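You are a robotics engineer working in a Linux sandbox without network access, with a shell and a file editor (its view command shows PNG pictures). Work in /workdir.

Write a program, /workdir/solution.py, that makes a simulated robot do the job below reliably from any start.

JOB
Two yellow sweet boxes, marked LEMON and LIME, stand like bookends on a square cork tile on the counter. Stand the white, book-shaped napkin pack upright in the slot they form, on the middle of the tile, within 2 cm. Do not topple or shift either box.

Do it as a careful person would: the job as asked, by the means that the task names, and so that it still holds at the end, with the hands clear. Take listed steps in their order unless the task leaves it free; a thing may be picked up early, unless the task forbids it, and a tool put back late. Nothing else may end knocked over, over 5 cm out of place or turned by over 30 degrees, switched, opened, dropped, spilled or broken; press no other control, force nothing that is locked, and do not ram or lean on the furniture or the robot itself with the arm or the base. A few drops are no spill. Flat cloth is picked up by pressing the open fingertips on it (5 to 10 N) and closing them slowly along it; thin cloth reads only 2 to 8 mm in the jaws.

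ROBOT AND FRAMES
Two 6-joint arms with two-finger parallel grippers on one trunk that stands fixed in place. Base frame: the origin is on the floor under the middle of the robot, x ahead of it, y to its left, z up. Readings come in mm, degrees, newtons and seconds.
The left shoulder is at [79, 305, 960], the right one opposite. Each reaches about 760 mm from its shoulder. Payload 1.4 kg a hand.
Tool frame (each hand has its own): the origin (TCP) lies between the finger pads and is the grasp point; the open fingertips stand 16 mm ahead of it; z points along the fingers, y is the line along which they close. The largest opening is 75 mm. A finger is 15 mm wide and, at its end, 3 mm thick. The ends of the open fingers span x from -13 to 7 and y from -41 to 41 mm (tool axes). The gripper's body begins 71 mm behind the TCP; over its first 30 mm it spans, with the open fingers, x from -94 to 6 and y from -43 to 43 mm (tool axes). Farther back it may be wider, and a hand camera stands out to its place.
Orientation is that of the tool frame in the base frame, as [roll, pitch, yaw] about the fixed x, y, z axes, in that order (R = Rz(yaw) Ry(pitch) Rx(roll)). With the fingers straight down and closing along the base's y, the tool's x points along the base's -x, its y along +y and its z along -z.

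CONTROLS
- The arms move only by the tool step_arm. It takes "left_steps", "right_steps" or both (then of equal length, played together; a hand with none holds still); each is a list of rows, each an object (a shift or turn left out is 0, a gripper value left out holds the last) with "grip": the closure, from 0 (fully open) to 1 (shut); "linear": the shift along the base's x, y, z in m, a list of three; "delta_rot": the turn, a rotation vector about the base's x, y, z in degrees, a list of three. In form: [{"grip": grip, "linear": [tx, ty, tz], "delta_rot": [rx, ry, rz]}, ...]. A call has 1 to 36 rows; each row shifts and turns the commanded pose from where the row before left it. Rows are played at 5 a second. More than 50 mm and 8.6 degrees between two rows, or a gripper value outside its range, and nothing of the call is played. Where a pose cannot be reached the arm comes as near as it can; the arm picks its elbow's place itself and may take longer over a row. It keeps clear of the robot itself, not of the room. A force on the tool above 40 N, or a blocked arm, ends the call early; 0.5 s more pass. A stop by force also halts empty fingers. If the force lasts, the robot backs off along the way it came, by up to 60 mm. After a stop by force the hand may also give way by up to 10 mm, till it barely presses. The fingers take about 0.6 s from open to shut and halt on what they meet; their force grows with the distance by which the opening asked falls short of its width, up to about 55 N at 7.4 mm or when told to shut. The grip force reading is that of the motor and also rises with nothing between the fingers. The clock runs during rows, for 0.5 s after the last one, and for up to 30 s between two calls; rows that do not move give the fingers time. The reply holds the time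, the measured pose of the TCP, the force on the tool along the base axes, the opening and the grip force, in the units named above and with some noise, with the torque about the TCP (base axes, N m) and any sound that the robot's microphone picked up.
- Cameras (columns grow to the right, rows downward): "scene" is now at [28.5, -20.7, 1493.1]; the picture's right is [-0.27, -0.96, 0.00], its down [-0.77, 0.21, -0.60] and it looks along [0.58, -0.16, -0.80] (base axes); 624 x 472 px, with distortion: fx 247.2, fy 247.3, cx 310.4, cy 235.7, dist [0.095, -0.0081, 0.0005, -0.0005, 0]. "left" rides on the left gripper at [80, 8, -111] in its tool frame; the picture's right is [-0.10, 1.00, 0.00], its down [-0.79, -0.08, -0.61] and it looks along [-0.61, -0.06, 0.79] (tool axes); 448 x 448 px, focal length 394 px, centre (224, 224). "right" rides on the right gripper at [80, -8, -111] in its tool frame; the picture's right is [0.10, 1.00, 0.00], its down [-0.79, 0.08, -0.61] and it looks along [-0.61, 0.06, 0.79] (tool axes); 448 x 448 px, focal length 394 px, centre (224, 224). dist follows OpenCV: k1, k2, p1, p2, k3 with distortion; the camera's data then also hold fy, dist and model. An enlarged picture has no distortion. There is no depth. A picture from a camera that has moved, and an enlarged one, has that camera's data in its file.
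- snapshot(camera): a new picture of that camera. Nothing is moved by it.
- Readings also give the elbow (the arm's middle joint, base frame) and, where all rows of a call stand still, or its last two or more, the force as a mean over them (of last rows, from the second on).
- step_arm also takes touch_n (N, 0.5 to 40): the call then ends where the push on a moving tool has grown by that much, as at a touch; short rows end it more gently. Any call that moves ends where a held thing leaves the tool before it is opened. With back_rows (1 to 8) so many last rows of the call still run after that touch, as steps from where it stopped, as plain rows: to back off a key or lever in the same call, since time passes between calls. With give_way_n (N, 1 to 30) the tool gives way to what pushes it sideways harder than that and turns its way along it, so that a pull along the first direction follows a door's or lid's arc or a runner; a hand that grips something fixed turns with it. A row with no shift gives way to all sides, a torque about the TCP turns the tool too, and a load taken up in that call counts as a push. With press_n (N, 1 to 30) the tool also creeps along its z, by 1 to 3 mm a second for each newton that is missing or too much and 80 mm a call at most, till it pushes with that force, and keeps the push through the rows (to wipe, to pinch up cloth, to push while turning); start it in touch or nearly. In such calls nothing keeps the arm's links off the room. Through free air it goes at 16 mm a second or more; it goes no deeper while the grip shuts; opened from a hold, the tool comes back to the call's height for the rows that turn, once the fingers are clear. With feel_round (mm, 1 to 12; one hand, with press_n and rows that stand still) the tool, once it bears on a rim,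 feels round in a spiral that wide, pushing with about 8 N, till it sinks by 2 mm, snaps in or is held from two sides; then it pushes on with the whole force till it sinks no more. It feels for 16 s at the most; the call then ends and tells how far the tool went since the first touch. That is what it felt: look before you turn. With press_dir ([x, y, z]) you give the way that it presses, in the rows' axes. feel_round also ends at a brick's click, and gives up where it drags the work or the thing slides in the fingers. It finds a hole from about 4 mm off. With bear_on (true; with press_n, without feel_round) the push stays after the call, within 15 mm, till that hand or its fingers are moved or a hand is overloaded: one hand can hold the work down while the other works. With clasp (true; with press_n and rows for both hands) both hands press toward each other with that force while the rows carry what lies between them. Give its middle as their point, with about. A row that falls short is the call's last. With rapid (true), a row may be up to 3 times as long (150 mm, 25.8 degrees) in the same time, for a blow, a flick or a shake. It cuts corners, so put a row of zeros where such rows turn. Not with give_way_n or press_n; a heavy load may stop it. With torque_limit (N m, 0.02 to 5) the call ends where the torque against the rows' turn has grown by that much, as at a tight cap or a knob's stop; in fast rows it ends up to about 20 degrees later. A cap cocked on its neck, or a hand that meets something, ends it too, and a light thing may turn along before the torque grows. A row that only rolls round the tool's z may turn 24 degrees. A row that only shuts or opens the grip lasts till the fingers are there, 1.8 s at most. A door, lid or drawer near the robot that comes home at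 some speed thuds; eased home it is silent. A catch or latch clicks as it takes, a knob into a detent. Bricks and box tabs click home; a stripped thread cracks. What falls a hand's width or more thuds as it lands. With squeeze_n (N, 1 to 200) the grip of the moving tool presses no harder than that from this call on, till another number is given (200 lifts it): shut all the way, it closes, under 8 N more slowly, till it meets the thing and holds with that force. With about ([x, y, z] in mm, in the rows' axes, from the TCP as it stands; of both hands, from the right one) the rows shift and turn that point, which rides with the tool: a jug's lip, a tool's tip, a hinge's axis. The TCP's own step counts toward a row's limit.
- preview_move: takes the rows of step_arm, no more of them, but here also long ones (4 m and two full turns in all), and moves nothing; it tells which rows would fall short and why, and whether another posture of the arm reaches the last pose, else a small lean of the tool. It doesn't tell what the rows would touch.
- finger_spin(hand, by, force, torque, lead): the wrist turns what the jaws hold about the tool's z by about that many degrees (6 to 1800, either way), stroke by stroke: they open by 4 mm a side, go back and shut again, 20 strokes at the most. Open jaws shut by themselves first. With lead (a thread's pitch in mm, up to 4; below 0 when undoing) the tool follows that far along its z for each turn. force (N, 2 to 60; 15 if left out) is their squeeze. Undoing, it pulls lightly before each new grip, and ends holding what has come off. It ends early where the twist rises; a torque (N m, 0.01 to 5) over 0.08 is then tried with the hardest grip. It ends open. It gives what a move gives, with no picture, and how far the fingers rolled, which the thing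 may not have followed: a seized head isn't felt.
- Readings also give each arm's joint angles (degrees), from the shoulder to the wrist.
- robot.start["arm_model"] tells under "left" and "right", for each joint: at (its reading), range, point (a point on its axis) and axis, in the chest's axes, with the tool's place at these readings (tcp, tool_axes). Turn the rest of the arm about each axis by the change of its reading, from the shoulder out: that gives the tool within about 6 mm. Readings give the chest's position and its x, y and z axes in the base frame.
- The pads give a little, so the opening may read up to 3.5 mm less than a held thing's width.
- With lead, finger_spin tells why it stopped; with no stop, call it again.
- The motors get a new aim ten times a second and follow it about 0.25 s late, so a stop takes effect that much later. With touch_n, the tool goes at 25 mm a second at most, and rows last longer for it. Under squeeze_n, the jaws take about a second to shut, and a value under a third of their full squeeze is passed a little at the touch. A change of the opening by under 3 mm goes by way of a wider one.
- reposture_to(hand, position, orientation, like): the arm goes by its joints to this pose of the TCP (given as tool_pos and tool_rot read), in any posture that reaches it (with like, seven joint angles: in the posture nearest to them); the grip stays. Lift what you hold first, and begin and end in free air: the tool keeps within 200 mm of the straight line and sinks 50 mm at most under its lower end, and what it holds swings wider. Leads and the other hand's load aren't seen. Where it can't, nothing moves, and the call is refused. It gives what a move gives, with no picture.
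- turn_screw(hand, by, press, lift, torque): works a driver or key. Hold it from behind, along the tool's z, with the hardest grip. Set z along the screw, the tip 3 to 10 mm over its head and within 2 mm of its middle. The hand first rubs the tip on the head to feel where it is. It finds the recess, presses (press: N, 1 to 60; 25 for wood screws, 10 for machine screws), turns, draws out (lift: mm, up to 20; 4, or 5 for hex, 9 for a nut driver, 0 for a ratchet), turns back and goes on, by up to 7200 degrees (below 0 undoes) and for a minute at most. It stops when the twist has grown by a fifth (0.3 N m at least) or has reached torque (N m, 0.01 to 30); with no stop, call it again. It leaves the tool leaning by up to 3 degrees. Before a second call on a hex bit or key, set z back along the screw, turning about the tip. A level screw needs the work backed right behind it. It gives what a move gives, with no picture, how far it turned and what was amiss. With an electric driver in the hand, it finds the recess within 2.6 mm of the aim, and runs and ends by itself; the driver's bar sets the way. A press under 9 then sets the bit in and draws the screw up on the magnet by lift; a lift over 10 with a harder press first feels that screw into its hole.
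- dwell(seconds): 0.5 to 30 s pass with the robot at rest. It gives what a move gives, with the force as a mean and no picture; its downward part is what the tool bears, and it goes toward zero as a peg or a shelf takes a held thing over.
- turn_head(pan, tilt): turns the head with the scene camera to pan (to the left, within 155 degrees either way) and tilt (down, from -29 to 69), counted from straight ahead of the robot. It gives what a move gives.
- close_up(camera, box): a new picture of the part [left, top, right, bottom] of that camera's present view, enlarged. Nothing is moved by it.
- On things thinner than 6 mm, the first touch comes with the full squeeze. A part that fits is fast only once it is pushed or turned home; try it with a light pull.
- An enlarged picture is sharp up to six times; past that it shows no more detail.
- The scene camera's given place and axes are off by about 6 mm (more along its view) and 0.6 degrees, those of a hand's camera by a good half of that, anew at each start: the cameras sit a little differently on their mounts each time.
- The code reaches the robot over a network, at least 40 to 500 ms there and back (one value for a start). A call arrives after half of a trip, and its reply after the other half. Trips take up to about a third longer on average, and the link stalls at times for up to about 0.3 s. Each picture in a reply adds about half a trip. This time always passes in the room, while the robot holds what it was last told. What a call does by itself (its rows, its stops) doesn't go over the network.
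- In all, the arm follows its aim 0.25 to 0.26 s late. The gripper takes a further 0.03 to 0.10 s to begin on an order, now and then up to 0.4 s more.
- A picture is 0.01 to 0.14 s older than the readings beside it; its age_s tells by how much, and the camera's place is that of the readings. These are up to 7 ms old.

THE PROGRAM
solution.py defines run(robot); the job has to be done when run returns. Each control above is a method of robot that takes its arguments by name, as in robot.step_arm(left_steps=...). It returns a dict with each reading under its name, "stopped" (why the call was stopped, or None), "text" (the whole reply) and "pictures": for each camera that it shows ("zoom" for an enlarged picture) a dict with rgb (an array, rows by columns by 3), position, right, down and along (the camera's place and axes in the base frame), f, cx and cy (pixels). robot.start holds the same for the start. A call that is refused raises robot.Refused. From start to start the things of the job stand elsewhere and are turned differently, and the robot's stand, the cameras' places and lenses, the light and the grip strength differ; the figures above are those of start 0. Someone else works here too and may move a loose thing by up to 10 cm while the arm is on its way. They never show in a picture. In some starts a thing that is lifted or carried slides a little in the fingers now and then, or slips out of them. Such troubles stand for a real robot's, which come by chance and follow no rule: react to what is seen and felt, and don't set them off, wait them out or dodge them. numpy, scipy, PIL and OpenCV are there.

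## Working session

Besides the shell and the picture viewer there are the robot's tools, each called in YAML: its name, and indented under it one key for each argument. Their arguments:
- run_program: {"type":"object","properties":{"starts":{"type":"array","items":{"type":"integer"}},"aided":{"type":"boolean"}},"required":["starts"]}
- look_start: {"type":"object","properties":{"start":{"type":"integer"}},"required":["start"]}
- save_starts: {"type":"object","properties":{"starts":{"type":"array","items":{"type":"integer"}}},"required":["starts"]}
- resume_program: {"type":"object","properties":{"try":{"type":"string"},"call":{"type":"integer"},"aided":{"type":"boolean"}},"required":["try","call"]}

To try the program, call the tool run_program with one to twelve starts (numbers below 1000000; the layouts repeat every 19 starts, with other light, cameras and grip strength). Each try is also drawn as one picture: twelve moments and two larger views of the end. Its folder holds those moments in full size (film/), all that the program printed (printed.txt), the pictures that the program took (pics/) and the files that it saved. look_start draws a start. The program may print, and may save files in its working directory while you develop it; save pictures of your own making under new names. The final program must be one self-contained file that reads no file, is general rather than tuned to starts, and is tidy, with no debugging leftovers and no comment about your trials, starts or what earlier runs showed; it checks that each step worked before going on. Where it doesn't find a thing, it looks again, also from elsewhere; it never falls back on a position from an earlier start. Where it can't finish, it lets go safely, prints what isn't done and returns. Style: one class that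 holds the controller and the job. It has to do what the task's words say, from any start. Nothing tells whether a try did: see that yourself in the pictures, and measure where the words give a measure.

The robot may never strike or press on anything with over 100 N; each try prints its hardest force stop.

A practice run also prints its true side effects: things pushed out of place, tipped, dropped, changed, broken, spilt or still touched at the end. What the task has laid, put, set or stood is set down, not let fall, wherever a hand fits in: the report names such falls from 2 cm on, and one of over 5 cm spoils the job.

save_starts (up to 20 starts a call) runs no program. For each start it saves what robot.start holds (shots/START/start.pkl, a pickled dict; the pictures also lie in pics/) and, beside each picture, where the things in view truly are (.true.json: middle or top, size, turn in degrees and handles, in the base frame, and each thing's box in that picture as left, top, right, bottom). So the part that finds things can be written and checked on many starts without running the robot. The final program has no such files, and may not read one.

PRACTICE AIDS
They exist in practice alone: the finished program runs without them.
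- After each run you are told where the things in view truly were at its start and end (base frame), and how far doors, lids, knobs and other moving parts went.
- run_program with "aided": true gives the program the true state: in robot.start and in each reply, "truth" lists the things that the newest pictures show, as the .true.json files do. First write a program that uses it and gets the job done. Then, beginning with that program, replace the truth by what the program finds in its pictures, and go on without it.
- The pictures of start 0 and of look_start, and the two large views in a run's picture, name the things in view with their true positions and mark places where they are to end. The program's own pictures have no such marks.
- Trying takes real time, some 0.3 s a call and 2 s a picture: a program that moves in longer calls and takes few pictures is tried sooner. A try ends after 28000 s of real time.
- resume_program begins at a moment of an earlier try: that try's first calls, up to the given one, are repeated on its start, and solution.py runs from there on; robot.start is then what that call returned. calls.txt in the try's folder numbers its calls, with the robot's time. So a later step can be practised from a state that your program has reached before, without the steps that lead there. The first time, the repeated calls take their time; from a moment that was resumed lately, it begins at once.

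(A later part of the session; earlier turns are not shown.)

run_program:
  starts: [0,14]
  aided: true

```text
start 0: the program ran to its end; ended at 5 s after 7 calls; force stops 0; side effects: none; picture: runs/002_start0/film.png
truly, at the start (base frame, mm): napkin pack middle [434.0, 139.0, 983.0], turned -180.0 degrees; cork tile magnet middle [465.0, -178.0, 922.0], turned 50.0 degrees; sweet box middle [416.0, -222.0, 965.0], turned -40.0 degrees; sweet box middle [504.0, -132.0, 965.0], turned -40.0 degrees; melt key middle [453.0, -448.0, 1064.0], slid to -0.0 (shut 0.0, open 2.0); veg key middle [453.0, -448.0, 1078.0], slid to -0.0 (shut 0.0, open 2.0); pizza key middle [453.0, -448.0, 1092.0], slid to -0.0 (shut 0.0, open 2.0); corner cupboard door middle [404.0, -497.0, 512.0], turned to 0.0 degrees (shut 0.0, open 108.0); top kitchen chest drawer middle [594.0, 104.0, 784.0], slid to 0.0 (shut 0.0, open 455.0); microwave middle [659.0, -619.0, 1049.0], turned -180.0 degrees; microwave door middle [700.0, -461.0, 1055.0], turned to -0.0 degrees (shut 0.0, open 100.0)
truly, at the end (base frame, mm): napkin pack middle [434.0, 139.0, 983.0], turned -180.0 degrees; cork tile magnet middle [465.0, -178.0, 922.0], turned 50.0 degrees; sweet box middle [416.0, -222.0, 965.0], turned -40.0 degrees; sweet box middle [504.0, -132.0, 965.0], turned -40.0 degrees; melt key middle [453.0, -448.0, 1064.0], slid to -0.0 (shut 0.0, open 2.0); thirty second key middle [474.0, -448.0, 1050.0], slid to -0.0 (shut 0.0, open 2.0); veg key middle [453.0, -448.0, 1078.0], slid to -0.0 (shut 0.0, open 2.0); soften key middle [474.0, -448.0, 1064.0], slid to -0.0 (shut 0.0, open 2.0); pizza key middle [453.0, -448.0, 1092.0], slid to -0.0 (shut 0.0, open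 2.0); plate key middle [474.0, -448.0, 1078.0], slid to -0.0 (shut 0.0, open 2.0); potato key middle [474.0, -448.0, 1092.0], slid to -0.0 (shut 0.0, open 2.0); drink key middle [495.0, -448.0, 1078.0], slid to -0.0 (shut 0.0, open 2.0); popcorn key middle [495.0, -448.0, 1092.0], slid to -0.0 (shut 0.0, open 2.0); corner cupboard door middle [404.0, -497.0, 512.0], turned to 0.0 degrees (shut 0.0, open 108.0); microwave middle [659.0, -619.0, 1049.0], turned -180.0 degrees; microwave door middle [700.0, -461.0, 1055.0], turned to -0.0 degrees (shut 0.0, open 100.0)
truly, parts that move: melt key slides from 0 (shut) to 2 (open) mm: -0 at the start, -0 to -0 on the way, -0 at the end; veg key slides from 0 (shut) to 2 (open) mm: -0 at the start, -0 to -0 on the way, -0 at the end; pizza key slides from 0 (shut) to 2 (open) mm: -0 at the start, -0 to -0 on the way, -0 at the end; corner cupboard door turns from 0 (shut) to 108 (open) degrees: 0 at the start, 0 to 0 on the way, 0 at the end; top kitchen chest drawer slides from 0 (shut) to 455 (open) mm: 0 at the start, 0 to 0 on the way, 0 at the end; microwave door turns from 0 (shut) to 100 (open) degrees: -0 at the start, -0 to -0 on the way, -0 at the end; thirty second key slides from 0 (shut) to 2 (open) mm: -0 at the start, -0 to -0 on the way, -0 at the end; soften key slides from 0 (shut) to 2 (open) mm: -0 at the start, -0 to -0 on the way, -0 at the end
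: [404.0, -497.0, 512.0], 'handles': [[371.0, -811.0, 752.0]], 'moves': 'turns', 'axis': [0.0, 0.0, -1.0], 'pivot': [395.0, -149.0, 512.0], 'now': 0.0, 'shut_open': [0.0, 108.0]}, {'name': 'top kitchen chest drawer', 'centre': [594.0, 104.0, 784.0], 'handles': [[371.0, 104.0, 801.0]], 'moves': 'slides', 'axis': [-1.0, 0.0, 0.0], 'now': 0.0, 'shut_open': [0.0, 455.0]}, {'name': 'microwave', 'centre': [659.0, -619.0, 1049.0], 'size': [452.0, 342.0, 270.0], 'yaw': -180.0, 'tilt': 0, 'foot_top_z': [914.0, 1184.0]}, {'name': 'microwave door', 'centre': [700.0, -461.0, 1055.0], 'handles': [[544.0, -461.0, 1180.0]], 'moves': 'turns', 'axis': [0.0, 0.0, -1.0], 'pivot': [877.0, -460.0, 0.0], 'now': -0.0, 'shut_open': [0.0, 100.0]}], 'pictures': {}}
time_s: 3.8
left_tool_pos: [298.8, 377.8, 1037.7]
left_tool_rot: [179.4, 1.9, 179.7]
left_wrist_force: [-3.3, -2.3, -3.2]
left_torque: [0.01, -0.09, 0.02]
left_width: 74.9
left_grip_force: 0.1
left_joint angles: [-15.3, 4.1, 0.0, 86.8, 87.1, 90.1, -15.6]
left_elbow: [97.3, 311.9, 1223.5]
left hand out of reach, approached as far as the arm can: row 6 (row 6: joint 4 at its end (1 is at the shoulder); short by 28.0 mm and 0.0 degrees)
right_tool_pos: [293.5, -376.5, 884.2]
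right_tool_rot: [179.8, 0.3, -179.4]
right_wrist_force: [0.2, -0.2, 0.8]
right_torque: [-0.01, -0.03, -0.01]
right_width: 75.2
right_grip_force: 0.1
right_joint angles: [-15.5, 7.4, 0.0, 119.0, 53.3, 89.7, -16.1]
right_elbow: [114.1, -316.7, 1220.8]
left joints allow a turn about the tool's z of: [100.0, -140.0]
chest position: [0.2, 0.1, 960.0]
chest axes: [[1.0, 0.0, 0.0], [0.0, 1.0, 0.0], [0.0, 0.0, 1.0]]
head pan, tilt: [-5.0, 48.1] dict_keys([])
time_s: 5.0
left_tool_pos: [298.9, 377.9, 1037.7]
left_tool_rot: [179.3, 1.9, 179.7]
left_wrist_force: [-1.9, -2.1, -1.6]
left_mean force: [-1.83, -0.91, -1.35]
left_torque: [0.03, -0.09, 0.0]
left_width: 74.9
left_grip_force: 0.0
left_joint angles: [-15.3, 4.1, 0.0, 86.8, 87.0, 90.1, -15.6]
left_elbow: [97.3, 311.9, 1223.5]
right_tool_pos: [293.5, -376.5, 884.2]
right_tool_rot: [179.8, 0.3, -179.4]
right_wrist_force: [0.3, -0.4, 0.4]
right_mean force: [0.04, -0.1, 0.03]
right_torque: [0.03, 0.03, -0.01]
right_width: 75.2
right_grip_force: 0.1
right_joint angles: [-15.5, 7.4, 0.0, 119.0, 53.3, 89.7, -16.1]
right_elbow: [114.1, -316.7, 1220.8]
chest position: [0.2, 0.1, 960.0]
chest axes: [[1.0, 0.0, 0.0], [0.0, 1.0, 0.0], [0.0, 0.0, 1.0]]
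head pan, tilt: [-5.0, 48.1] dict_keys([])
taken dict_keys(['left'])

start 14: the program ran to its end; ended at 4 s after 7 calls; force stops 0; side effects: none; picture: runs/002_start14/film.png
truly, at the start (base frame, mm): napkin pack middle [460.0, 288.0, 983.0], turned -180.0 degrees; cork tile magnet middle [403.0, -108.0, 922.0], turned 110.0 degrees; sweet box middle [417.0, -172.0, 965.0], turned 20.0 degrees; sweet box middle [383.0, -52.0, 965.0], turned 20.0 degrees; three key middle [402.0, -498.0, 1030.0], slid to -0.0 (shut 0.0, open 2.0); one minute key middle [403.0, -498.0, 1050.0], slid to -0.0 (shut 0.0, open 2.0); melt key middle [403.0, -498.0, 1064.0], slid to -0.0 (shut 0.0, open 2.0); nine key middle [402.0, -498.0, 1000.0], slid to -0.0 (shut 0.0, open 2.0); veg key middle [403.0, -498.0, 1078.0], slid to -0.0 (shut 0.0, open 2.0); start key middle [402.0, -498.0, 985.0], slid to -0.0 (shut 0.0, open 2.0); pizza key middle [403.0, -498.0, 1092.0], slid to -0.0 (shut 0.0, open 2.0); two key middle [424.0, -498.0, 1030.0], slid to -0.0 (shut 0.0, open 2.0); thirty second key middle [424.0, -498.0, 1050.0], slid to -0.0 (shut 0.0, open 2.0); five key middle [423.0, -498.0, 1016.0], slid to -0.0 (shut 0.0, open 2.0); soften key middle [424.0, -498.0, 1064.0], slid to -0.0 (shut 0.0, open 2.0); eight key middle [423.0, -498.0, 1000.0], slid to -0.0 (shut 0.0, open 2.0)
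truly, at the end (base frame, mm): napkin pack middle [460.0, 288.0, 983.0], turned -180.0 degrees; cork tile magnet middle [403.0, -108.0, 922.0], turned 110.0 degrees; sweet box middle [417.0, -172.0, 965.0], turned 20.0 degrees; sweet box middle [383.0, -52.0, 965.0], turned 20.0 degrees; three key middle [402.0, -498.0, 1030.0], slid to -0.0 (shut 0.0, open 2.0); one minute key middle [403.0, -498.0, 1050.0], slid to -0.0 (shut 0.0, open 2.0); melt key middle [403.0, -498.0, 1064.0], slid to -0.0 (shut 0.0, open 2.0); veg key middle [403.0, -498.0, 1078.0], slid to -0.0 (shut 0.0, open 2.0); start key middle [402.0, -498.0, 985.0], slid to -0.0 (shut 0.0, open 2.0); pizza key middle [403.0, -498.0, 1092.0], slid to -0.0 (shut 0.0, open 2.0); thirty second key middle [424.0, -498.0, 1050.0], slid to -0.0 (shut 0.0, open 2.0); soften key middle [424.0, -498.0, 1064.0], slid to -0.0 (shut 0.0, open 2.0); plate key middle [424.0, -498.0, 1078.0], slid to -0.0 (shut 0.0, open 2.0); potato key middle [424.0, -498.0, 1092.0], slid to -0.0 (shut 0.0, open 2.0); door release button middle [424.0, -496.0, 956.0], slid to -0.0 (shut 0.0, open 5.0); ten second key middle [445.0, -498.0, 1050.0], slid to -0.0 (shut 0.0, open 2.0)
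truly, parts that move: three key slides from 0 (shut) to 2 (open) mm: -0 at the start, -0 to -0 on the way, -0 at the end; one minute key slides from 0 (shut) to 2 (open) mm: -0 at the start, -0 to -0 on the way, -0 at the end; melt key slides from 0 (shut) to 2 (open) mm: -0 at the start, -0 to -0 on the way, -0 at the end; nine key slides from 0 (shut) to 2 (open) mm: -0 at the start, -0 to -0 on the way, -0 at the end; veg key slides from 0 (shut) to 2 (open) mm: -0 at the start, -0 to -0 on the way, -0 at the end; start key slides from 0 (shut) to 2 (open) mm: -0 at the start, -0 to -0 on the way, -0 at the end; pizza key slides from 0 (shut) to 2 (open) mm: -0 at the start, -0 to -0 on the way, -0 at the end; two key slides from 0 (shut) to 2 (open) mm: -0 at the start, -0 to -0 on the way, -0 at the end
 2.0]}, {'name': 'thirty second key', 'centre': [424.0, -498.0, 1050.0], 'handles': [[424.0, -496.0, 1050.0]], 'moves': 'slides', 'axis': [0.0, -1.0, 0.0], 'now': -0.0, 'shut_open': [0.0, 2.0]}, {'name': 'five key', 'centre': [423.0, -498.0, 1016.0], 'handles': [[423.0, -496.0, 1016.0]], 'moves': 'slides', 'axis': [0.0, -1.0, 0.0], 'now': -0.0, 'shut_open': [0.0, 2.0]}, {'name': 'soften key', 'centre': [424.0, -498.0, 1064.0], 'handles': [[424.0, -496.0, 1064.0]], 'moves': 'slides', 'axis': [0.0, -1.0, 0.0], 'now': -0.0, 'shut_open': [0.0, 2.0]}, {'name': 'eight key', 'centre': [423.0, -498.0, 1000.0], 'handles': [[423.0, -496.0, 1000.0]], 'moves': 'slides', 'axis': [0.0, -1.0, 0.0], 'now': -0.0, 'shut_open': [0.0, 2.0]}], 'pictures': {}}
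time_s: 2.3
left_tool_pos: [305.7, 300.1, 1033.6]
left_tool_rot: [-179.5, 0.2, -180.0]
left_wrist_force: [-1.1, 0.3, -0.8]
left_torque: [0.01, -0.02, 0.02]
left_width: 74.9
left_grip_force: 0.0
left_joint angles: [-0.3, 4.8, 0.0, 87.4, 87.7, 89.5, -0.3]
left_elbow: [102.0, 296.4, 1225.0]
left hand out of reach, approached as far as the arm can: row 1 (row 1: joint 4 at its end (1 is at the shoulder); short by 29.0 mm and 0.0 degrees)
right_tool_pos: [236.8, -462.2, 1034.7]
right_tool_rot: [-179.5, -0.1, -180.0]
right_wrist_force: [0.5, -0.1, 0.2]
right_torque: [0.02, 0.01, 0.02]
right_width: 74.9
right_grip_force: 0.1
right_joint angles: [-36.0, 1.3, 0.0, 90.8, 87.7, 90.4, -36.0]
right_elbow: [77.6, -316.4, 1221.7]
left joints allow a turn about the tool's z of: [120.0, -120.0]
chest position: [0.0, 0.2, 960.1]
chest axes: [[1.0, 0.0, 0.0], [0.0, 1.0, 0.0], [0.0, 0.0, 1.0]]
head pan, tilt: [-5.0, 48.1] dict_keys([])
time_s: 3.4
left_tool_pos: [305.8, 300.1, 1033.7]
left_tool_rot: [-179.5, 0.2, -180.0]
left_wrist_force: [-1.5, 0.0, -1.1]
left_mean force: [-0.64, -0.09, -1.19]
left_torque: [0.03, 0.04, 0.0]
left_width: 74.9
left_grip_force: 0.0
left_joint angles: [-0.3, 4.8, 0.0, 87.4, 87.7, 89.5, -0.3]
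left_elbow: [102.0, 296.4, 1225.0]
right_tool_pos: [236.8, -462.2, 1034.7]
right_tool_rot: [-179.5, -0.1, -180.0]
right_wrist_force: [-0.3, 0.6, -0.8]
right_mean force: [-0.01, 0.04, -0.06]
right_torque: [0.03, 0.02, -0.02]
right_width: 74.9
right_grip_force: 0.1
right_joint angles: [-36.0, 1.3, 0.0, 90.8, 87.7, 90.4, -36.0]
right_elbow: [77.6, -316.4, 1221.7]
chest position: [0.0, 0.2, 960.1]
chest axes: [[1.0, 0.0, 0.0], [0.0, 1.0, 0.0], [0.0, 0.0, 1.0]]
head pan, tilt: [-5.0, 48.1] dict_keys([])
taken dict_keys(['left'])
```

```bash
cd /workdir; ls -R runs/002_start0; cut -c1-420 runs/002_start0/printed.txt | sed -n '1p;3,8p;26,34p'; cat runs/002_start0/calls.txt
python - <<'E'
from PIL import Image
import glob
fs=sorted(glob.glob('/workdir/runs/002_start*/pics/*zoom*.png'))
print(fs)
ims=[Image.open(f) for f in fs]; w,h=ims[0].size
im=Image.new('RGB',(w*2,h*2))
for i,a in enumerate(ims): im.paste(a,((i%2)*w,(i//2)*h))
im.save('/workdir/pics/a.png')
E
```

```text
runs/002_start0:
calls.txt
film
film.png
out.pkl
pics
printed.txt
solution.py

runs/002_start0/film:
00_0s.png
01_0s.png
02_0s.png
03_5s.png
04_5s.png
05_5s.png
06_5s.png
07_5s.png
08_5s.png
09_5s.png
10_5s.png
11_5s.png

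runs/002_start0/pics:
000_left.json
000_left.png
000_right.json
000_right.png
000_scene.json
000_scene.png
001_zoom.json
001_zoom.png
002_zoom.json
002_zoom.png
007_left.json
007_left.png
/workdir/runs/002_start0 True
4.32 times; it has an f, cx and cy of its own
{'zoom': {'position': array([  28.5,  -20.7, 1493.1]), 'right': array([-0.2676, -0.9635,  0.    ]), 'down': array([-0.7721,  0.2144, -0.5982]), 'along': array([ 0.5764, -0.1601, -0.8013]), 'f': 1068.9, 'cx': 758.2, 'cy': 183.4, 'age_s': 0.036, 'rgb': (471, 624, 3)}}
4.32 times; it has an f, cx and cy of its own
{'zoom': {'position': array([  28.5,  -20.7, 1493.1]), 'right': array([-0.2676, -0.9635,  0.    ]), 'down': array([-0.7721,  0.2144, -0.5982]), 'along': array([ 0.5764, -0.1601, -0.8013]), 'f': 1066.8, 'cx': 262.5, 'cy': 332.0, 'age_s': 0.054, 'rgb': (471, 624, 3)}}
time_s: 1.7
left_tool_pos: [296.4, 377.5, 886.6]
head pan, tilt: [-5.0, 48.1] dict_keys([])
{'stopped': None, 'text': 'left hand would fall short: row 1, 2 (row 1: joint 4 at its end (1 is at the shoulder); short by 99.0 mm and 0.0 degrees; no clear posture reaches the last pose from here)', 'left hand would fall short': 'row 1, 2 (row 1: joint 4 at its end (1 is at the shoulder); short by 99.0 mm and 0.0 degrees; no clear posture reaches the last pose from here)', 'truth': [{'name': 'napkin pack', 'centre'
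time_s: 3.8
left_tool_pos: [298.8, 377.8, 1037.7]
left_tool_rot: [179.4, 1.9, 179.7]
left_wrist_force: [-3.3, -2.3, -3.2]
left_torque: [0.01, -0.09, 0.02]
left_width: 74.9
left_grip_force: 0.1
1 0.1 s close_up
2 0.3 s close_up
3 1.7 s turn_head
4 1.9 s preview_move
5 3.8 s step_arm
6 5.0 s dwell
7 5.1 s snapshot
['/workdir/runs/002_start0/pics/001_zoom.png', '/workdir/runs/002_start0/pics/002_zoom.png', '/workdir/runs/002_start14/pics/001_zoom.png', '/workdir/runs/002_start14/pics/002_zoom.png']
```

View /workdir/pics/a.png

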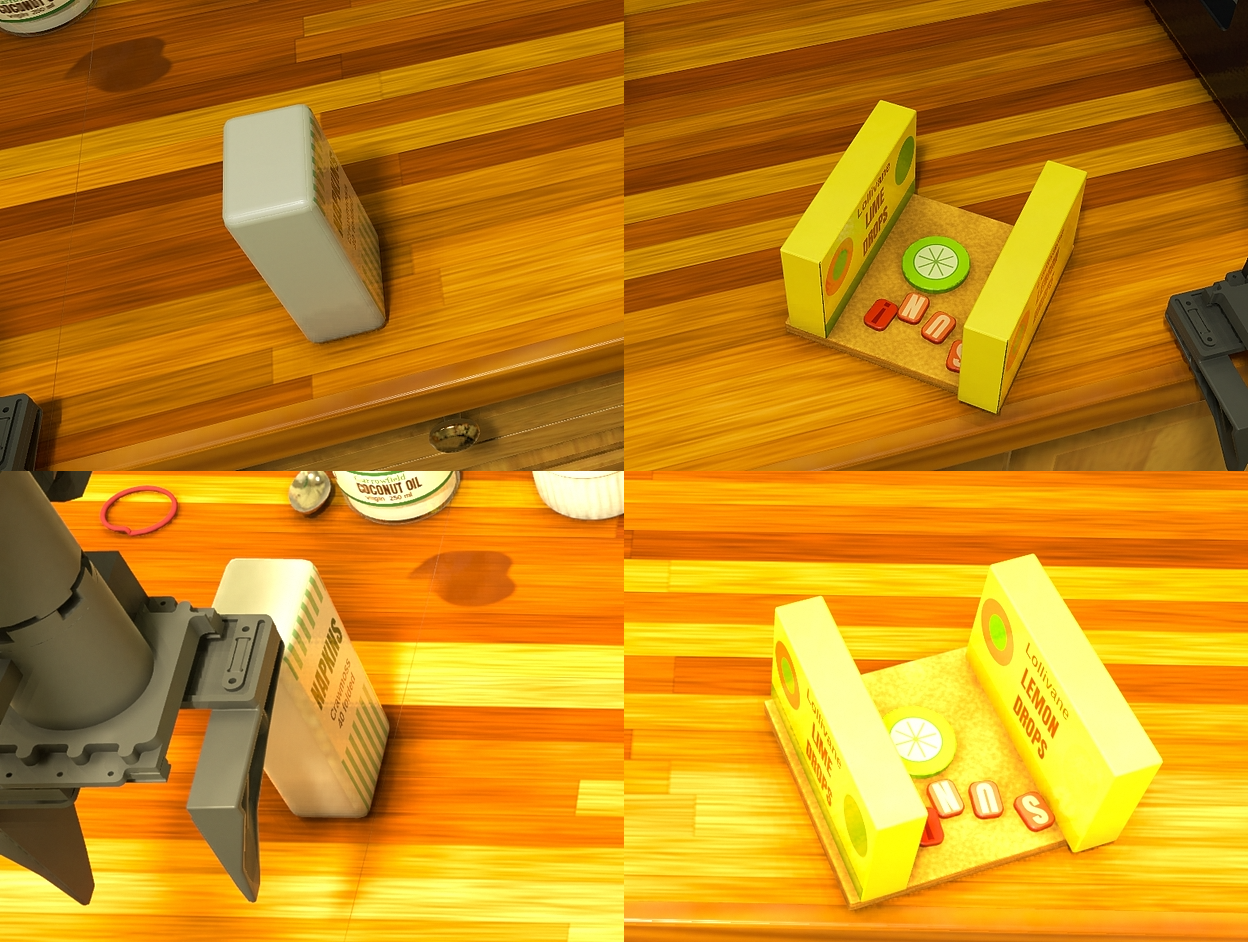

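```bash
cd /workdir; mkdir -p dev; cat > dev/geo.py <<'E'
import pickle,numpy as np
np.set_printoptions(precision=2,suppress=True)
for s in [0,1,9,10]:
  d=pickle.load(open(f'shots/{s}/start.pkl','rb'))
  for h in ['left','right']:
    m=d['arm_model'][h]; P=np.array(m['point']);A=np.array(m['axis']);q=m['at']
    R=np.array(m['tool_axes']); tcp=np.array(m['tcp'])
    t=np.linalg.lstsq(np.c_[A[5],-A[6]],P[6]-P[5],rcond=None)[0]
    W=P[5]+t[0]*A[5]; W2=P[6]+t[1]*A[6]
    n=A[1]; r=np.cross(n,[0,0,1])
    f=lambda v:(round(np.hypot(v@r,v[2]),1),round(np.degrees(np.arctan2(v@r,v[2])),2),round(v@n,1))
    print(h,q,'gap',np.linalg.norm(W-W2).round(2),np.array([f(P[1]-P[0]),f(P[3]-P[1]),f(P[4]-P[3]),f(W-P[4])]).ravel(),R@(tcp-W),R.T@(tcp-W), R@A[6])
E
python dev/geo.py
python - <<'E'
import json
for s in range(19):
    t=json.load(open(f'/workdir/shots/{s}/pics/000_scene.true.json'))['things']
    for c in ['left','right']: t+=json.load(open(f'/workdir/shots/{s}/pics/000_{c}.true.json'))['things']
    d={x['name']:x['centre'] for x in t}
    print(s,[(k,d[k]) for k in ['top kitchen chest drawer','melt key','microwave'] if k in d][:2], [k for k in d if 'key' not in k and 'door' not in k and 'drawer' not in k and k not in('napkin pack','cork tile magnet','sweet box')])
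E
```

```text
left [-15.36, 6.98, 0.0, 118.74, 53.13, 90.12, -15.72] gap 0.01 [ 45.5   26.07   0.   264.     6.97   0.   252.2  111.95  -0.    74.
 178.84   0.  ] [ 43.97  -0.05 166.21] [ 37.68  -0.04 167.75] [ 0. -0. -1.]
right [-15.51, 7.36, 0.0, 119.04, 53.35, 89.74, -16.08] gap 0.04 [ 45.5   26.08   0.1  264.     7.37  -0.1  252.2  112.64   0.    74.
 179.75  -0.1 ] [ 43.99   0.07 166.3 ] [ 42.19   0.05 166.76] [-0.  0.  1.]
left [0.24, 4.79, 0.0, 87.39, 87.64, 89.68, -0.24] gap 0.03 [ 45.5   26.06  -0.   264.     4.78  -0.   252.2   78.43   0.    73.9
 179.78  -0.  ] [ 44.01  -0.   166.34] [ 42.95   0.   166.62] [ 0. -0. -1.]
right [-36.12, 1.41, 0.0, 90.75, 87.61, 90.29, -35.97] gap 0.03 [ 45.5   26.11   0.   264.     1.4   -0.   252.3   78.41  -0.    74.
 179.8   -0.1 ] [ 43.91   0.03 166.34] [ 43.84   0.03 166.36] [-0.  0.  1.]
left [-0.01, 26.58, 0.0, 92.56, 61.78, 90.48, -0.32] gap 0.01 [  45.5    26.06   -0.    264.     26.57   -0.    252.2   105.38   -0.
   74.   -179.12   -0.  ] [ 44.02   0.09 166.26] [ 49.32   0.07 164.77] [-0. -0. -1.]
right [-0.11, 7.87, 0.0, 118.28, 53.28, 90.31, -0.28] gap 0.02 [ 45.5   26.06   0.   264.     7.86  -0.   252.3  112.37   0.    74.1
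 179.42  -0.  ] [ 44.    -0.05 166.28] [ 40.7   -0.05 167.12] [ 0. -0.  1.]
left [-48.02, 25.49, 0.0, 94.94, 59.13, 90.47, -47.88] gap 0.02 [ 45.5   26.1    0.   264.    25.48  -0.1  252.3  106.66   0.    74.
 179.6    0.  ] [ 43.99  -0.04 166.34] [ 44.29  -0.04 166.26] [ 0. -0. -1.]
right [-0.23, 7.95, 0.0, 118.29, 53.55, 90.36, -0.34] gap 0.04 [ 45.5   26.06  -0.   264.     7.95   0.   252.3  112.49   0.    73.9
 179.79  -0.  ] [ 43.97  -0.03 166.3 ] [ 42.78  -0.02 166.62] [ 0. -0.  1.]
0 [('top kitchen chest drawer', [594.0, 104.0, 784.0]), ('melt key', [453.0, -448.0, 1064.0])] ['microwave']
1 [('top kitchen chest drawer', [544.0, 104.0, 784.0]), ('microwave', [609.0, -619.0, 1049.0])] ['microwave', 'coconut oil lid', 'coconut oil jar', 'oil dish', 'glass turntable']
2 [('melt key', [453.0, -398.0, 1064.0])] []
3 [('melt key', [403.0, -498.0, 1064.0])] []
4 [('melt key', [453.0, -448.0, 1064.0])] []
5 [('melt key', [453.0, -498.0, 1064.0])] []
6 [('melt key', [453.0, -398.0, 1064.0])] []
7 [('melt key', [453.0, -448.0, 1064.0])] []
8 [('melt key', [453.0, -348.0, 1064.0])] []
9 [('top kitchen chest drawer', [694.0, 204.0, 784.0])] []
10 [('melt key', [503.0, -398.0, 1064.0])] []
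11 [('melt key', [453.0, -448.0, 1064.0])] []
12 [('top kitchen chest drawer', [594.0, 154.0, 784.0]), ('microwave', [659.0, -569.0, 1049.0])] ['microwave']
13 [('top kitchen chest drawer', [644.0, 104.0, 784.0])] []
14 [('melt key', [403.0, -498.0, 1064.0])] []
15 [('top kitchen chest drawer', [594.0, 104.0, 784.0]), ('microwave', [659.0, -619.0, 1049.0])] ['microwave']
16 [('melt key', [503.0, -448.0, 1064.0])] []
17 [('top kitchen chest drawer', [694.0, 204.0, 784.0])] []
18 [('melt key', [453.0, -498.0, 1064.0])] []
```

View /workdir/runs/002_start0/film.png

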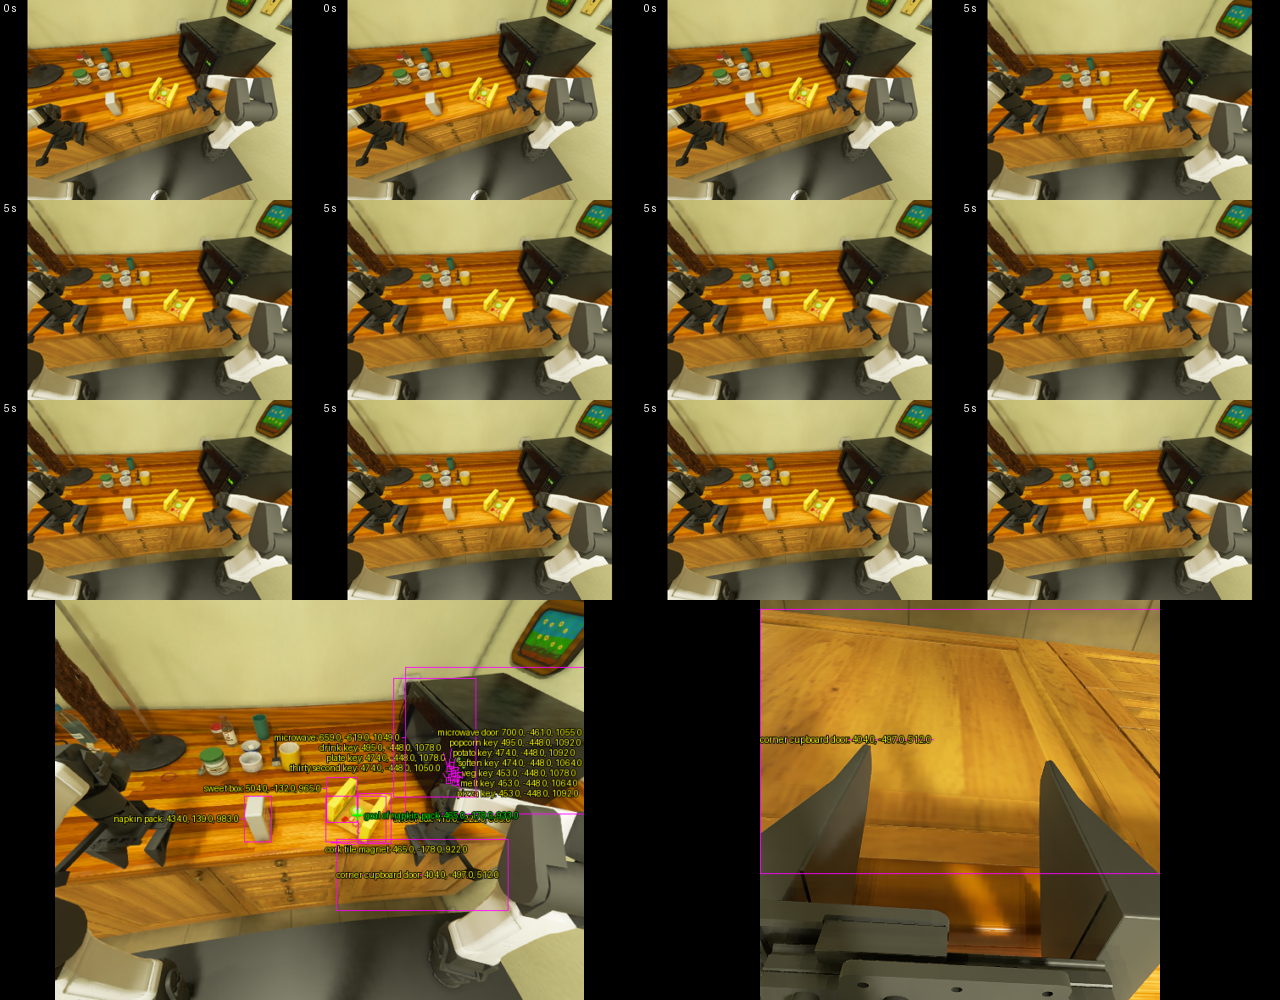

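```bash
cd /workdir; cat > dev/kin.py <<'E'
import numpy as np
from scipy.spatial.transform import Rotation as Rot
UP=np.array([0.,0,1])
def tool_axes(heading,pitch):
    h,p=np.broadcast_arrays(np.radians(heading),np.radians(pitch))
    f=np.stack([np.cos(h),np.sin(h),0*h],-1); s,c=np.sin(p)[...,None],np.cos(p)[...,None]
    z=f*s-UP*c; x=-f*c-UP*s
    return np.stack([x,np.cross(z,x),z],-1)
LIM=np.array([[-148,148],[-88,118],[2,175],[-88,88],[-88,88],[-118,118]])
def ik(side,p,R):
    base=np.array([60,300*side,960.])
    x,z=R[...,0],R[...,2]
    W=p-44*x-166.3*z
    d=W-base; az=np.arctan2(d[...,1],d[...,0])
    out=np.stack([np.cos(az),np.sin(az),0*az],-1); n=np.cross(UP,out)
    zn=(z*n).sum(-1); q5=np.arcsin(zn)
    a=np.arctan2((z*out).sum(-1),z[...,2])%(2*np.pi)
    link=out*np.sin(a)[...,None]+UP*np.cos(a)[...,None]
    x0=np.cross(n,link)
    q6=np.arctan2((np.cross(x0,x)*z).sum(-1),(x0*x).sum(-1))
    J=W-74*link; S=base+20*out
    r=((J-S)*out).sum(-1); h=(J-S)[...,2]; D=np.hypot(r,h)
    q2=np.arctan2(r,h)-np.arccos(np.clip((D*D+264**2-252.2**2)/(2*D*264),-1,1))
    bend=np.arccos(np.clip((D*D-264**2-252.2**2)/(2*264*252.2),-1,1))
    q3=bend+np.radians(13.76); q4=a-q2-q3
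    q=np.degrees(np.stack([az,q2,q3,q4,q5,q6],-1))
    m=np.minimum(np.minimum(q-LIM[:,0],LIM[:,1]-q).min(-1),(516.2-D)/2)
    return q,m
if __name__=='__main__':
    import pickle,json
    np.set_printoptions(precision=1,suppress=True,linewidth=200)
    for s in [0,1]:
        d=pickle.load(open(f'shots/{s}/start.pkl','rb'))
        for h,sd in [('left',1),('right',-1)]:
            print(ik(sd,np.array(d[h+'_tool_pos']),Rot.from_euler('xyz',d[h+'_tool_rot'],degrees=True).as_matrix()),d[h+'_joint angles'])
    th=np.arange(0,91,5.)
    def rng(ok): return f'{th[ok].min():.0f}-{th[ok].max():.0f}' if ok.any() else '-'
    for s in range(19):
        t=json.load(open(f'shots/{s}/pics/000_scene.true.json'))['things']
        pk=t[0]['centre']; tl=t[1]['centre']; y=(t[2]['yaw']+90)%180-90
        o=f'{s:2d} {pk[:2]} {tl[:2]} {y:4.0f} '
        for sd in [1,-1]:
            f=lambda c,z,h: ik(sd,np.array([c[0],c[1],z]),tool_axes(h,th))[1]>4
            o+=f'| {"L" if sd>0 else "R"} pick {rng(f(pk,1020,0)&f(pk,1060,0))} '
            for h in [y,y-180*np.sign(y)]:
                if f(tl,1035,h).any(): o+=f'h{h:.0f} low {rng(f(tl,1035,h)&f(tl,1060,h))} high {rng(f(tl,1035,h)&f(tl,1130,h))} '
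        print(o)
    for s in [8,12,15]:
        t=json.load(open(f'shots/{s}/pics/000_scene.true.json'))['things'];tl=t[1]['centre']; y=(t[2]['yaw']+90)%180-90
        for sd in [1,-1]:
            f=lambda c,z,h: ik(sd,np.array([c[0],c[1],z]),tool_axes(h,th))[1]>4
            print(s,sd,y,[(h,rng(f(tl,1035,h)&f(tl,1060,h)),rng(f(tl,1035,h)&f(tl,1130,h))) for h in range(-100,101,10) if f(tl,1060,h).any()])
E
python dev/kin.py
```

```text
(array([ 15.4,   7. , 118.8,  53.1,   0.1,  15.8]), np.float64(34.89936529070319)) [-15.4, 7.0, 0.0, 118.7, 53.1, 90.1, -15.7]
(array([-15.5,   7.4, 119. ,  53.4,   0.3, -16.1]), np.float64(34.63086894940907)) [-15.5, 7.4, 0.0, 119.0, 53.4, 89.7, -16.1]
(array([-0.3,  4.8, 87.4, 87.6, -0.3,  0.2]), np.float64(0.368611279657884)) [0.2, 4.8, 0.0, 87.4, 87.6, 89.7, -0.2]
(array([-36.1,   1.5,  90.7,  87.6,  -0.3, -35.9]), np.float64(0.4019866070095759)) [-36.1, 1.4, 0.0, 90.8, 87.6, 90.3, -36.0]
 0 [434.0, 139.0] [465.0, -178.0]  -40 | L pick 20-90 h-40 low 60-90 high 70-90 | R pick 65-90 h-40 low 35-90 high 55-90 
 1 [521.0, 122.0] [413.0, -195.0]  -28 | L pick 35-90 h-28 low 60-90 high 70-90 | R pick 70-90 h-28 low 20-90 high 40-90 
 2 [527.0, 189.0] [451.0, -189.0]   -8 | L pick 30-90 h-8 low 70-90 high 80-90 | R pick 90-90 h-8 low 20-90 high 35-90 
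 3 [506.0, 115.0] [501.0, -273.0]   63 | L pick 35-90 | R pick 70-90 h63 low 40-90 high 60-90 
 4 [512.0, 26.0] [624.0, -196.0]   41 | L pick 45-90 | R pick 50-90 h41 low 55-90 high 65-90 
 5 [458.0, 7.0] [443.0, -137.0]   62 | L pick 40-90 | R pick 40-90 h62 low 25-90 high 40-90 
 6 [534.0, 263.0] [563.0, -84.0]   50 | L pick 30-90 | R pick - h50 low 45-90 high 60-90 
 7 [531.0, 301.0] [480.0, -93.0]   28 | L pick 30-90 | R pick - h28 low 30-90 high 40-90 
 8 [593.0, 106.0] [653.0, -49.0]  -55 | L pick 50-90 h-55 low 80-90 high 90-90 | R pick 80-90 
 9 [517.0, 112.0] [572.0, -164.0]   51 | L pick 35-90 | R pick 70-90 h51 low 45-90 high 60-90 
10 [490.0, 294.0] [616.0, -27.0]   60 | L pick 25-90 | R pick - h60 low 65-90 high 75-90 
11 [442.0, 6.0] [458.0, -237.0]  -19 | L pick 35-90 h-19 low 80-90 high 85-90 | R pick 40-90 h-19 low 20-90 high 35-90 
12 [542.0, 82.0] [671.0, -182.0]   74 | L pick 45-90 | R pick 65-90 h74 low 90-90 high - 
13 [558.0, -9.0] [557.0, -213.0]  -25 | L pick 55-90 h-25 low 85-90 high - | R pick 55-90 h-25 low 40-90 high 55-90 
14 [460.0, 288.0] [403.0, -108.0]   20 | L pick 20-90 | R pick - h20 low 20-90 high 30-90 
15 [495.0, 8.0] [668.0, -344.0]   82 | L pick 45-90 | R pick 45-90 
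16 [497.0, 245.0] [553.0, -106.0]  -52 | L pick 25-90 h-52 low 60-90 high 70-90 | R pick - 
17 [607.0, 203.0] [626.0, -149.0]    7 | L pick 45-90 | R pick - h7 low 50-90 high 60-90 
18 [443.0, 123.0] [438.0, -226.0]  -45 | L pick 25-90 h-45 low 65-90 high 75-90 | R pick 65-90 h-45 low 30-90 high 50-90 
8 1 -55.0 [(-70, '85-90', '-'), (-60, '80-90', '90-90'), (-50, '75-90', '85-90'), (-40, '75-90', '85-90'), (-30, '75-90', '80-90'), (-20, '75-90', '85-90'), (-10, '75-90', '85-90'), (0, '80-90', '90-90'), (10, '90-90', '-')]
8 -1 -55.0 [(-30, '85-90', '-'), (-20, '75-90', '85-90'), (-10, '70-90', '80-90'), (0, '65-90', '75-90'), (10, '65-90', '75-90'), (20, '65-90', '70-90'), (30, '65-90', '70-90'), (40, '65-90', '75-90'), (50, '70-90', '80-90'), (60, '75-90', '85-90'), (70, '80-90', '90-90'), (80, '90-90', '-')]
12 1 74.0 []
12 -1 74.0 [(-50, '85-90', '-'), (-40, '80-90', '85-90'), (-30, '70-90', '80-90'), (-20, '65-90', '75-90'), (-10, '60-90', '70-90'), (0, '60-90', '70-90'), (10, '60-90', '70-90'), (20, '60-90', '70-90'), (30, '60-90', '70-90'), (40, '65-90', '75-90'), (50, '70-90', '80-90'), (60, '75-90', '85-90'), (70, '85-90', '-')]
15 1 82.0 []
15 -1 82.0 [(-70, '90-90', '-'), (-60, '80-90', '85-90'), (-50, '70-90', '80-90'), (-40, '65-90', '75-90'), (-30, '60-90', '70-90'), (-20, '55-90', '65-90'), (-10, '55-90', '65-90'), (0, '55-90', '65-90'), (10, '55-90', '65-90'), (20, '60-90', '70-90'), (30, '65-90', '75-90'), (40, '70-90', '80-90'), (50, '80-90', '85-90'), (60, '85-90', '-')]
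```

```bash
cd /workdir; cat > solution.py <<'E'
import numpy as np, pickle, os, sys
sys.path.insert(0,'/workdir/dev')
from kin import *
from scipy.spatial.transform import Slerp
np.set_printoptions(precision=1,suppress=True,linewidth=200)
class X:
    def __init__(s,robot):
        s.r=robot; s.last=robot.start; s.log=[]; s.cmd={h:s.pose(h) for h in('left','right')}
        s.scene=robot.start['pictures']['scene']; s.truth={}
        s.note(robot.start,'start')
    def note(s,r,tag):
        for t in r.get('truth',[]): s.truth[t['name']]=t
        if 'left_tool_pos' in r: s.last=r
        s.log.append((tag,r,{k:v for k,v in s.last.items() if k.startswith(('left','right'))}))
        return r
    def pose(s,h): return np.array(s.last[h+'_tool_pos']),Rot.from_euler('xyz',s.last[h+'_tool_rot'],degrees=True).as_matrix()
    def go(s,h,p,R,step=30,tag='go',**kw):
        p0,R0=s.cmd[h]; p=np.array(p,float); rv=Rot.from_matrix(R@R0.T).as_rotvec(degrees=True)
        n=int(max(1,np.ceil(np.linalg.norm(p-p0)/step),np.ceil(np.linalg.norm(rv)/6)))
        rows=[{'linear':list((p-p0)/n/1000),'delta_rot':list(rv/n)}]*n+[{'linear':[0,0,0]}]*2
        r=s.note(s.r.step_arm(**{h+'_steps':rows},**kw),tag); s.cmd[h]=(p,R)
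        p1,R1=s.pose(h)
        print(tag,p,'err',p1-p,Rot.from_matrix(R1@R.T).as_rotvec(degrees=True),'F',r.get(h+'_mean force',r[h+'_wrist_force']),'w',r[h+'_width'],r[h+'_grip_force'],r['stopped'],list(r['pictures']),[l for l in r['text'].split('\n') if not l.startswith(('left_','right_','chest','head','time','left joints','right joints'))])
    def grip(s,h,g,**kw):
        r=s.note(s.r.step_arm(**{h+'_steps':[{'grip':g}]+[{'linear':[0,0,0]}]*2},**kw),'grip'); print('grip',r[h+'_width'],r[h+'_grip_force'],s.pose(h)[0]-s.cmd[h][0])
    def zoom(s,p,tag,half=45):
        c=s.scene; d=np.array(p)-c['position']; x=d@c['right']/(d@c['along']); y=d@c['down']/(d@c['along'])
        r=x*x+y*y; k=1+c['dist'][0]*r+c['dist'][1]*r*r
        u,v=c['cx']+c['f']*x*k, c['cy']+c['fy']*y*k
        r=s.note(s.r.close_up(camera='scene',box=[int(u-half),int(v-half),int(u+half),int(v+half)]),tag)
        t=[t for t in r['truth'] if t['name']=='napkin pack']
        print('   truth',tag,[(x['centre'],x['yaw'],x['tilt'],x['foot_top_z']) for x in t])
    def snap(s,h,tag): s.note(s.r.snapshot(camera=h),tag)
def run(robot):
    s=X(robot)
    try:
        s.note(robot.turn_head(pan=-5,tilt=48),'head'); s.scene=s.note(robot.snapshot(camera='scene'),'scene')['pictures']['scene']
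        pk=np.array(s.truth['napkin pack']['centre']); tl=np.array(s.truth['cork tile magnet']['centre']); y=(s.truth['sweet box']['yaw']+90)%180-90
        h='right'; th=75
        if y<-30: h='left'
        sd=1 if h=='left' else -1
        p,R=s.pose(h)
        s.go(h,[p[0]-30,p[1],1020],R)
        s.go(h,[300,sd*260,1080],tool_axes(0,50))
        R=tool_axes(0,th)
        s.go(h,[pk[0]-110,pk[1],1030],R,tag='pre'); s.snap(h,'pre'); s.zoom(pk,'pre')
        pk=np.array(s.truth['napkin pack']['centre'])
        s.go(h,[pk[0]-75,pk[1],1022],R,tag='pre2'); s.snap(h,'pre2')
        s.go(h,[pk[0]-5,pk[1],1022],R,step=12,tag='at'); s.snap(h,'at'); s.zoom(pk,'at')
        s.grip(h,1); s.zoom(pk,'shut')
        s.go(h,[pk[0]-5,pk[1],1060],R,step=12,tag='lift'); s.snap(h,'lift'); s.zoom(pk+[0,0,40],'lift')
        s.go(h,[pk[0]-25,pk[1],1140],R,step=20,tag='lift2'); s.zoom(pk+[0,0,120],'lift2')
        R=tool_axes(y,th); f=np.array([np.cos(np.radians(y)),np.sin(np.radians(y)),0]); g=np.array([tl[0],tl[1],0])-5*f
        s.go(h,g+[0,0,1140],R,step=20,tag='hover'); s.snap(h,'hover'); s.zoom(g+[0,0,1040],'hover',60)
        for i in range(2): s.go(h,g+[0,0,1140],R,tag='zero')
        for i in range(1,5): s.go(h,g+[0,2*i,1140],R,tag='small')
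        s.go(h,g+[0,0,1140],R,tag='back'); s.zoom(g+[0,0,1040],'hover2',60)
        e=np.array(s.truth['napkin pack']['centre'])-tl; e[2]=0; g=g-e
        s.go(h,g+[0,0,1140],R,tag='fix')
        s.go(h,g+[0,0,1060],R,step=10,tag='low'); s.snap(h,'low'); s.zoom(g+[0,0,1000],'low',55)
        s.go(h,g+[0,0,1025],R,step=4,tag='down',touch_n=5); s.zoom(g+[0,0,1000],'down',55)
        s.cmd[h]=s.pose(h); s.go(h,*s.cmd[h],tag='zero')
        s.grip(h,0); s.snap(h,'open'); s.zoom(g+[0,0,1000],'open',55)
        s.go(h,s.cmd[h][0]-f*90+[0,0,30],R,step=15,tag='out'); s.zoom(g+[0,0,1000],'out',55)
    finally:
        pickle.dump(s.log,open('log.pkl','wb'))
E
```

```text
(no output)
```

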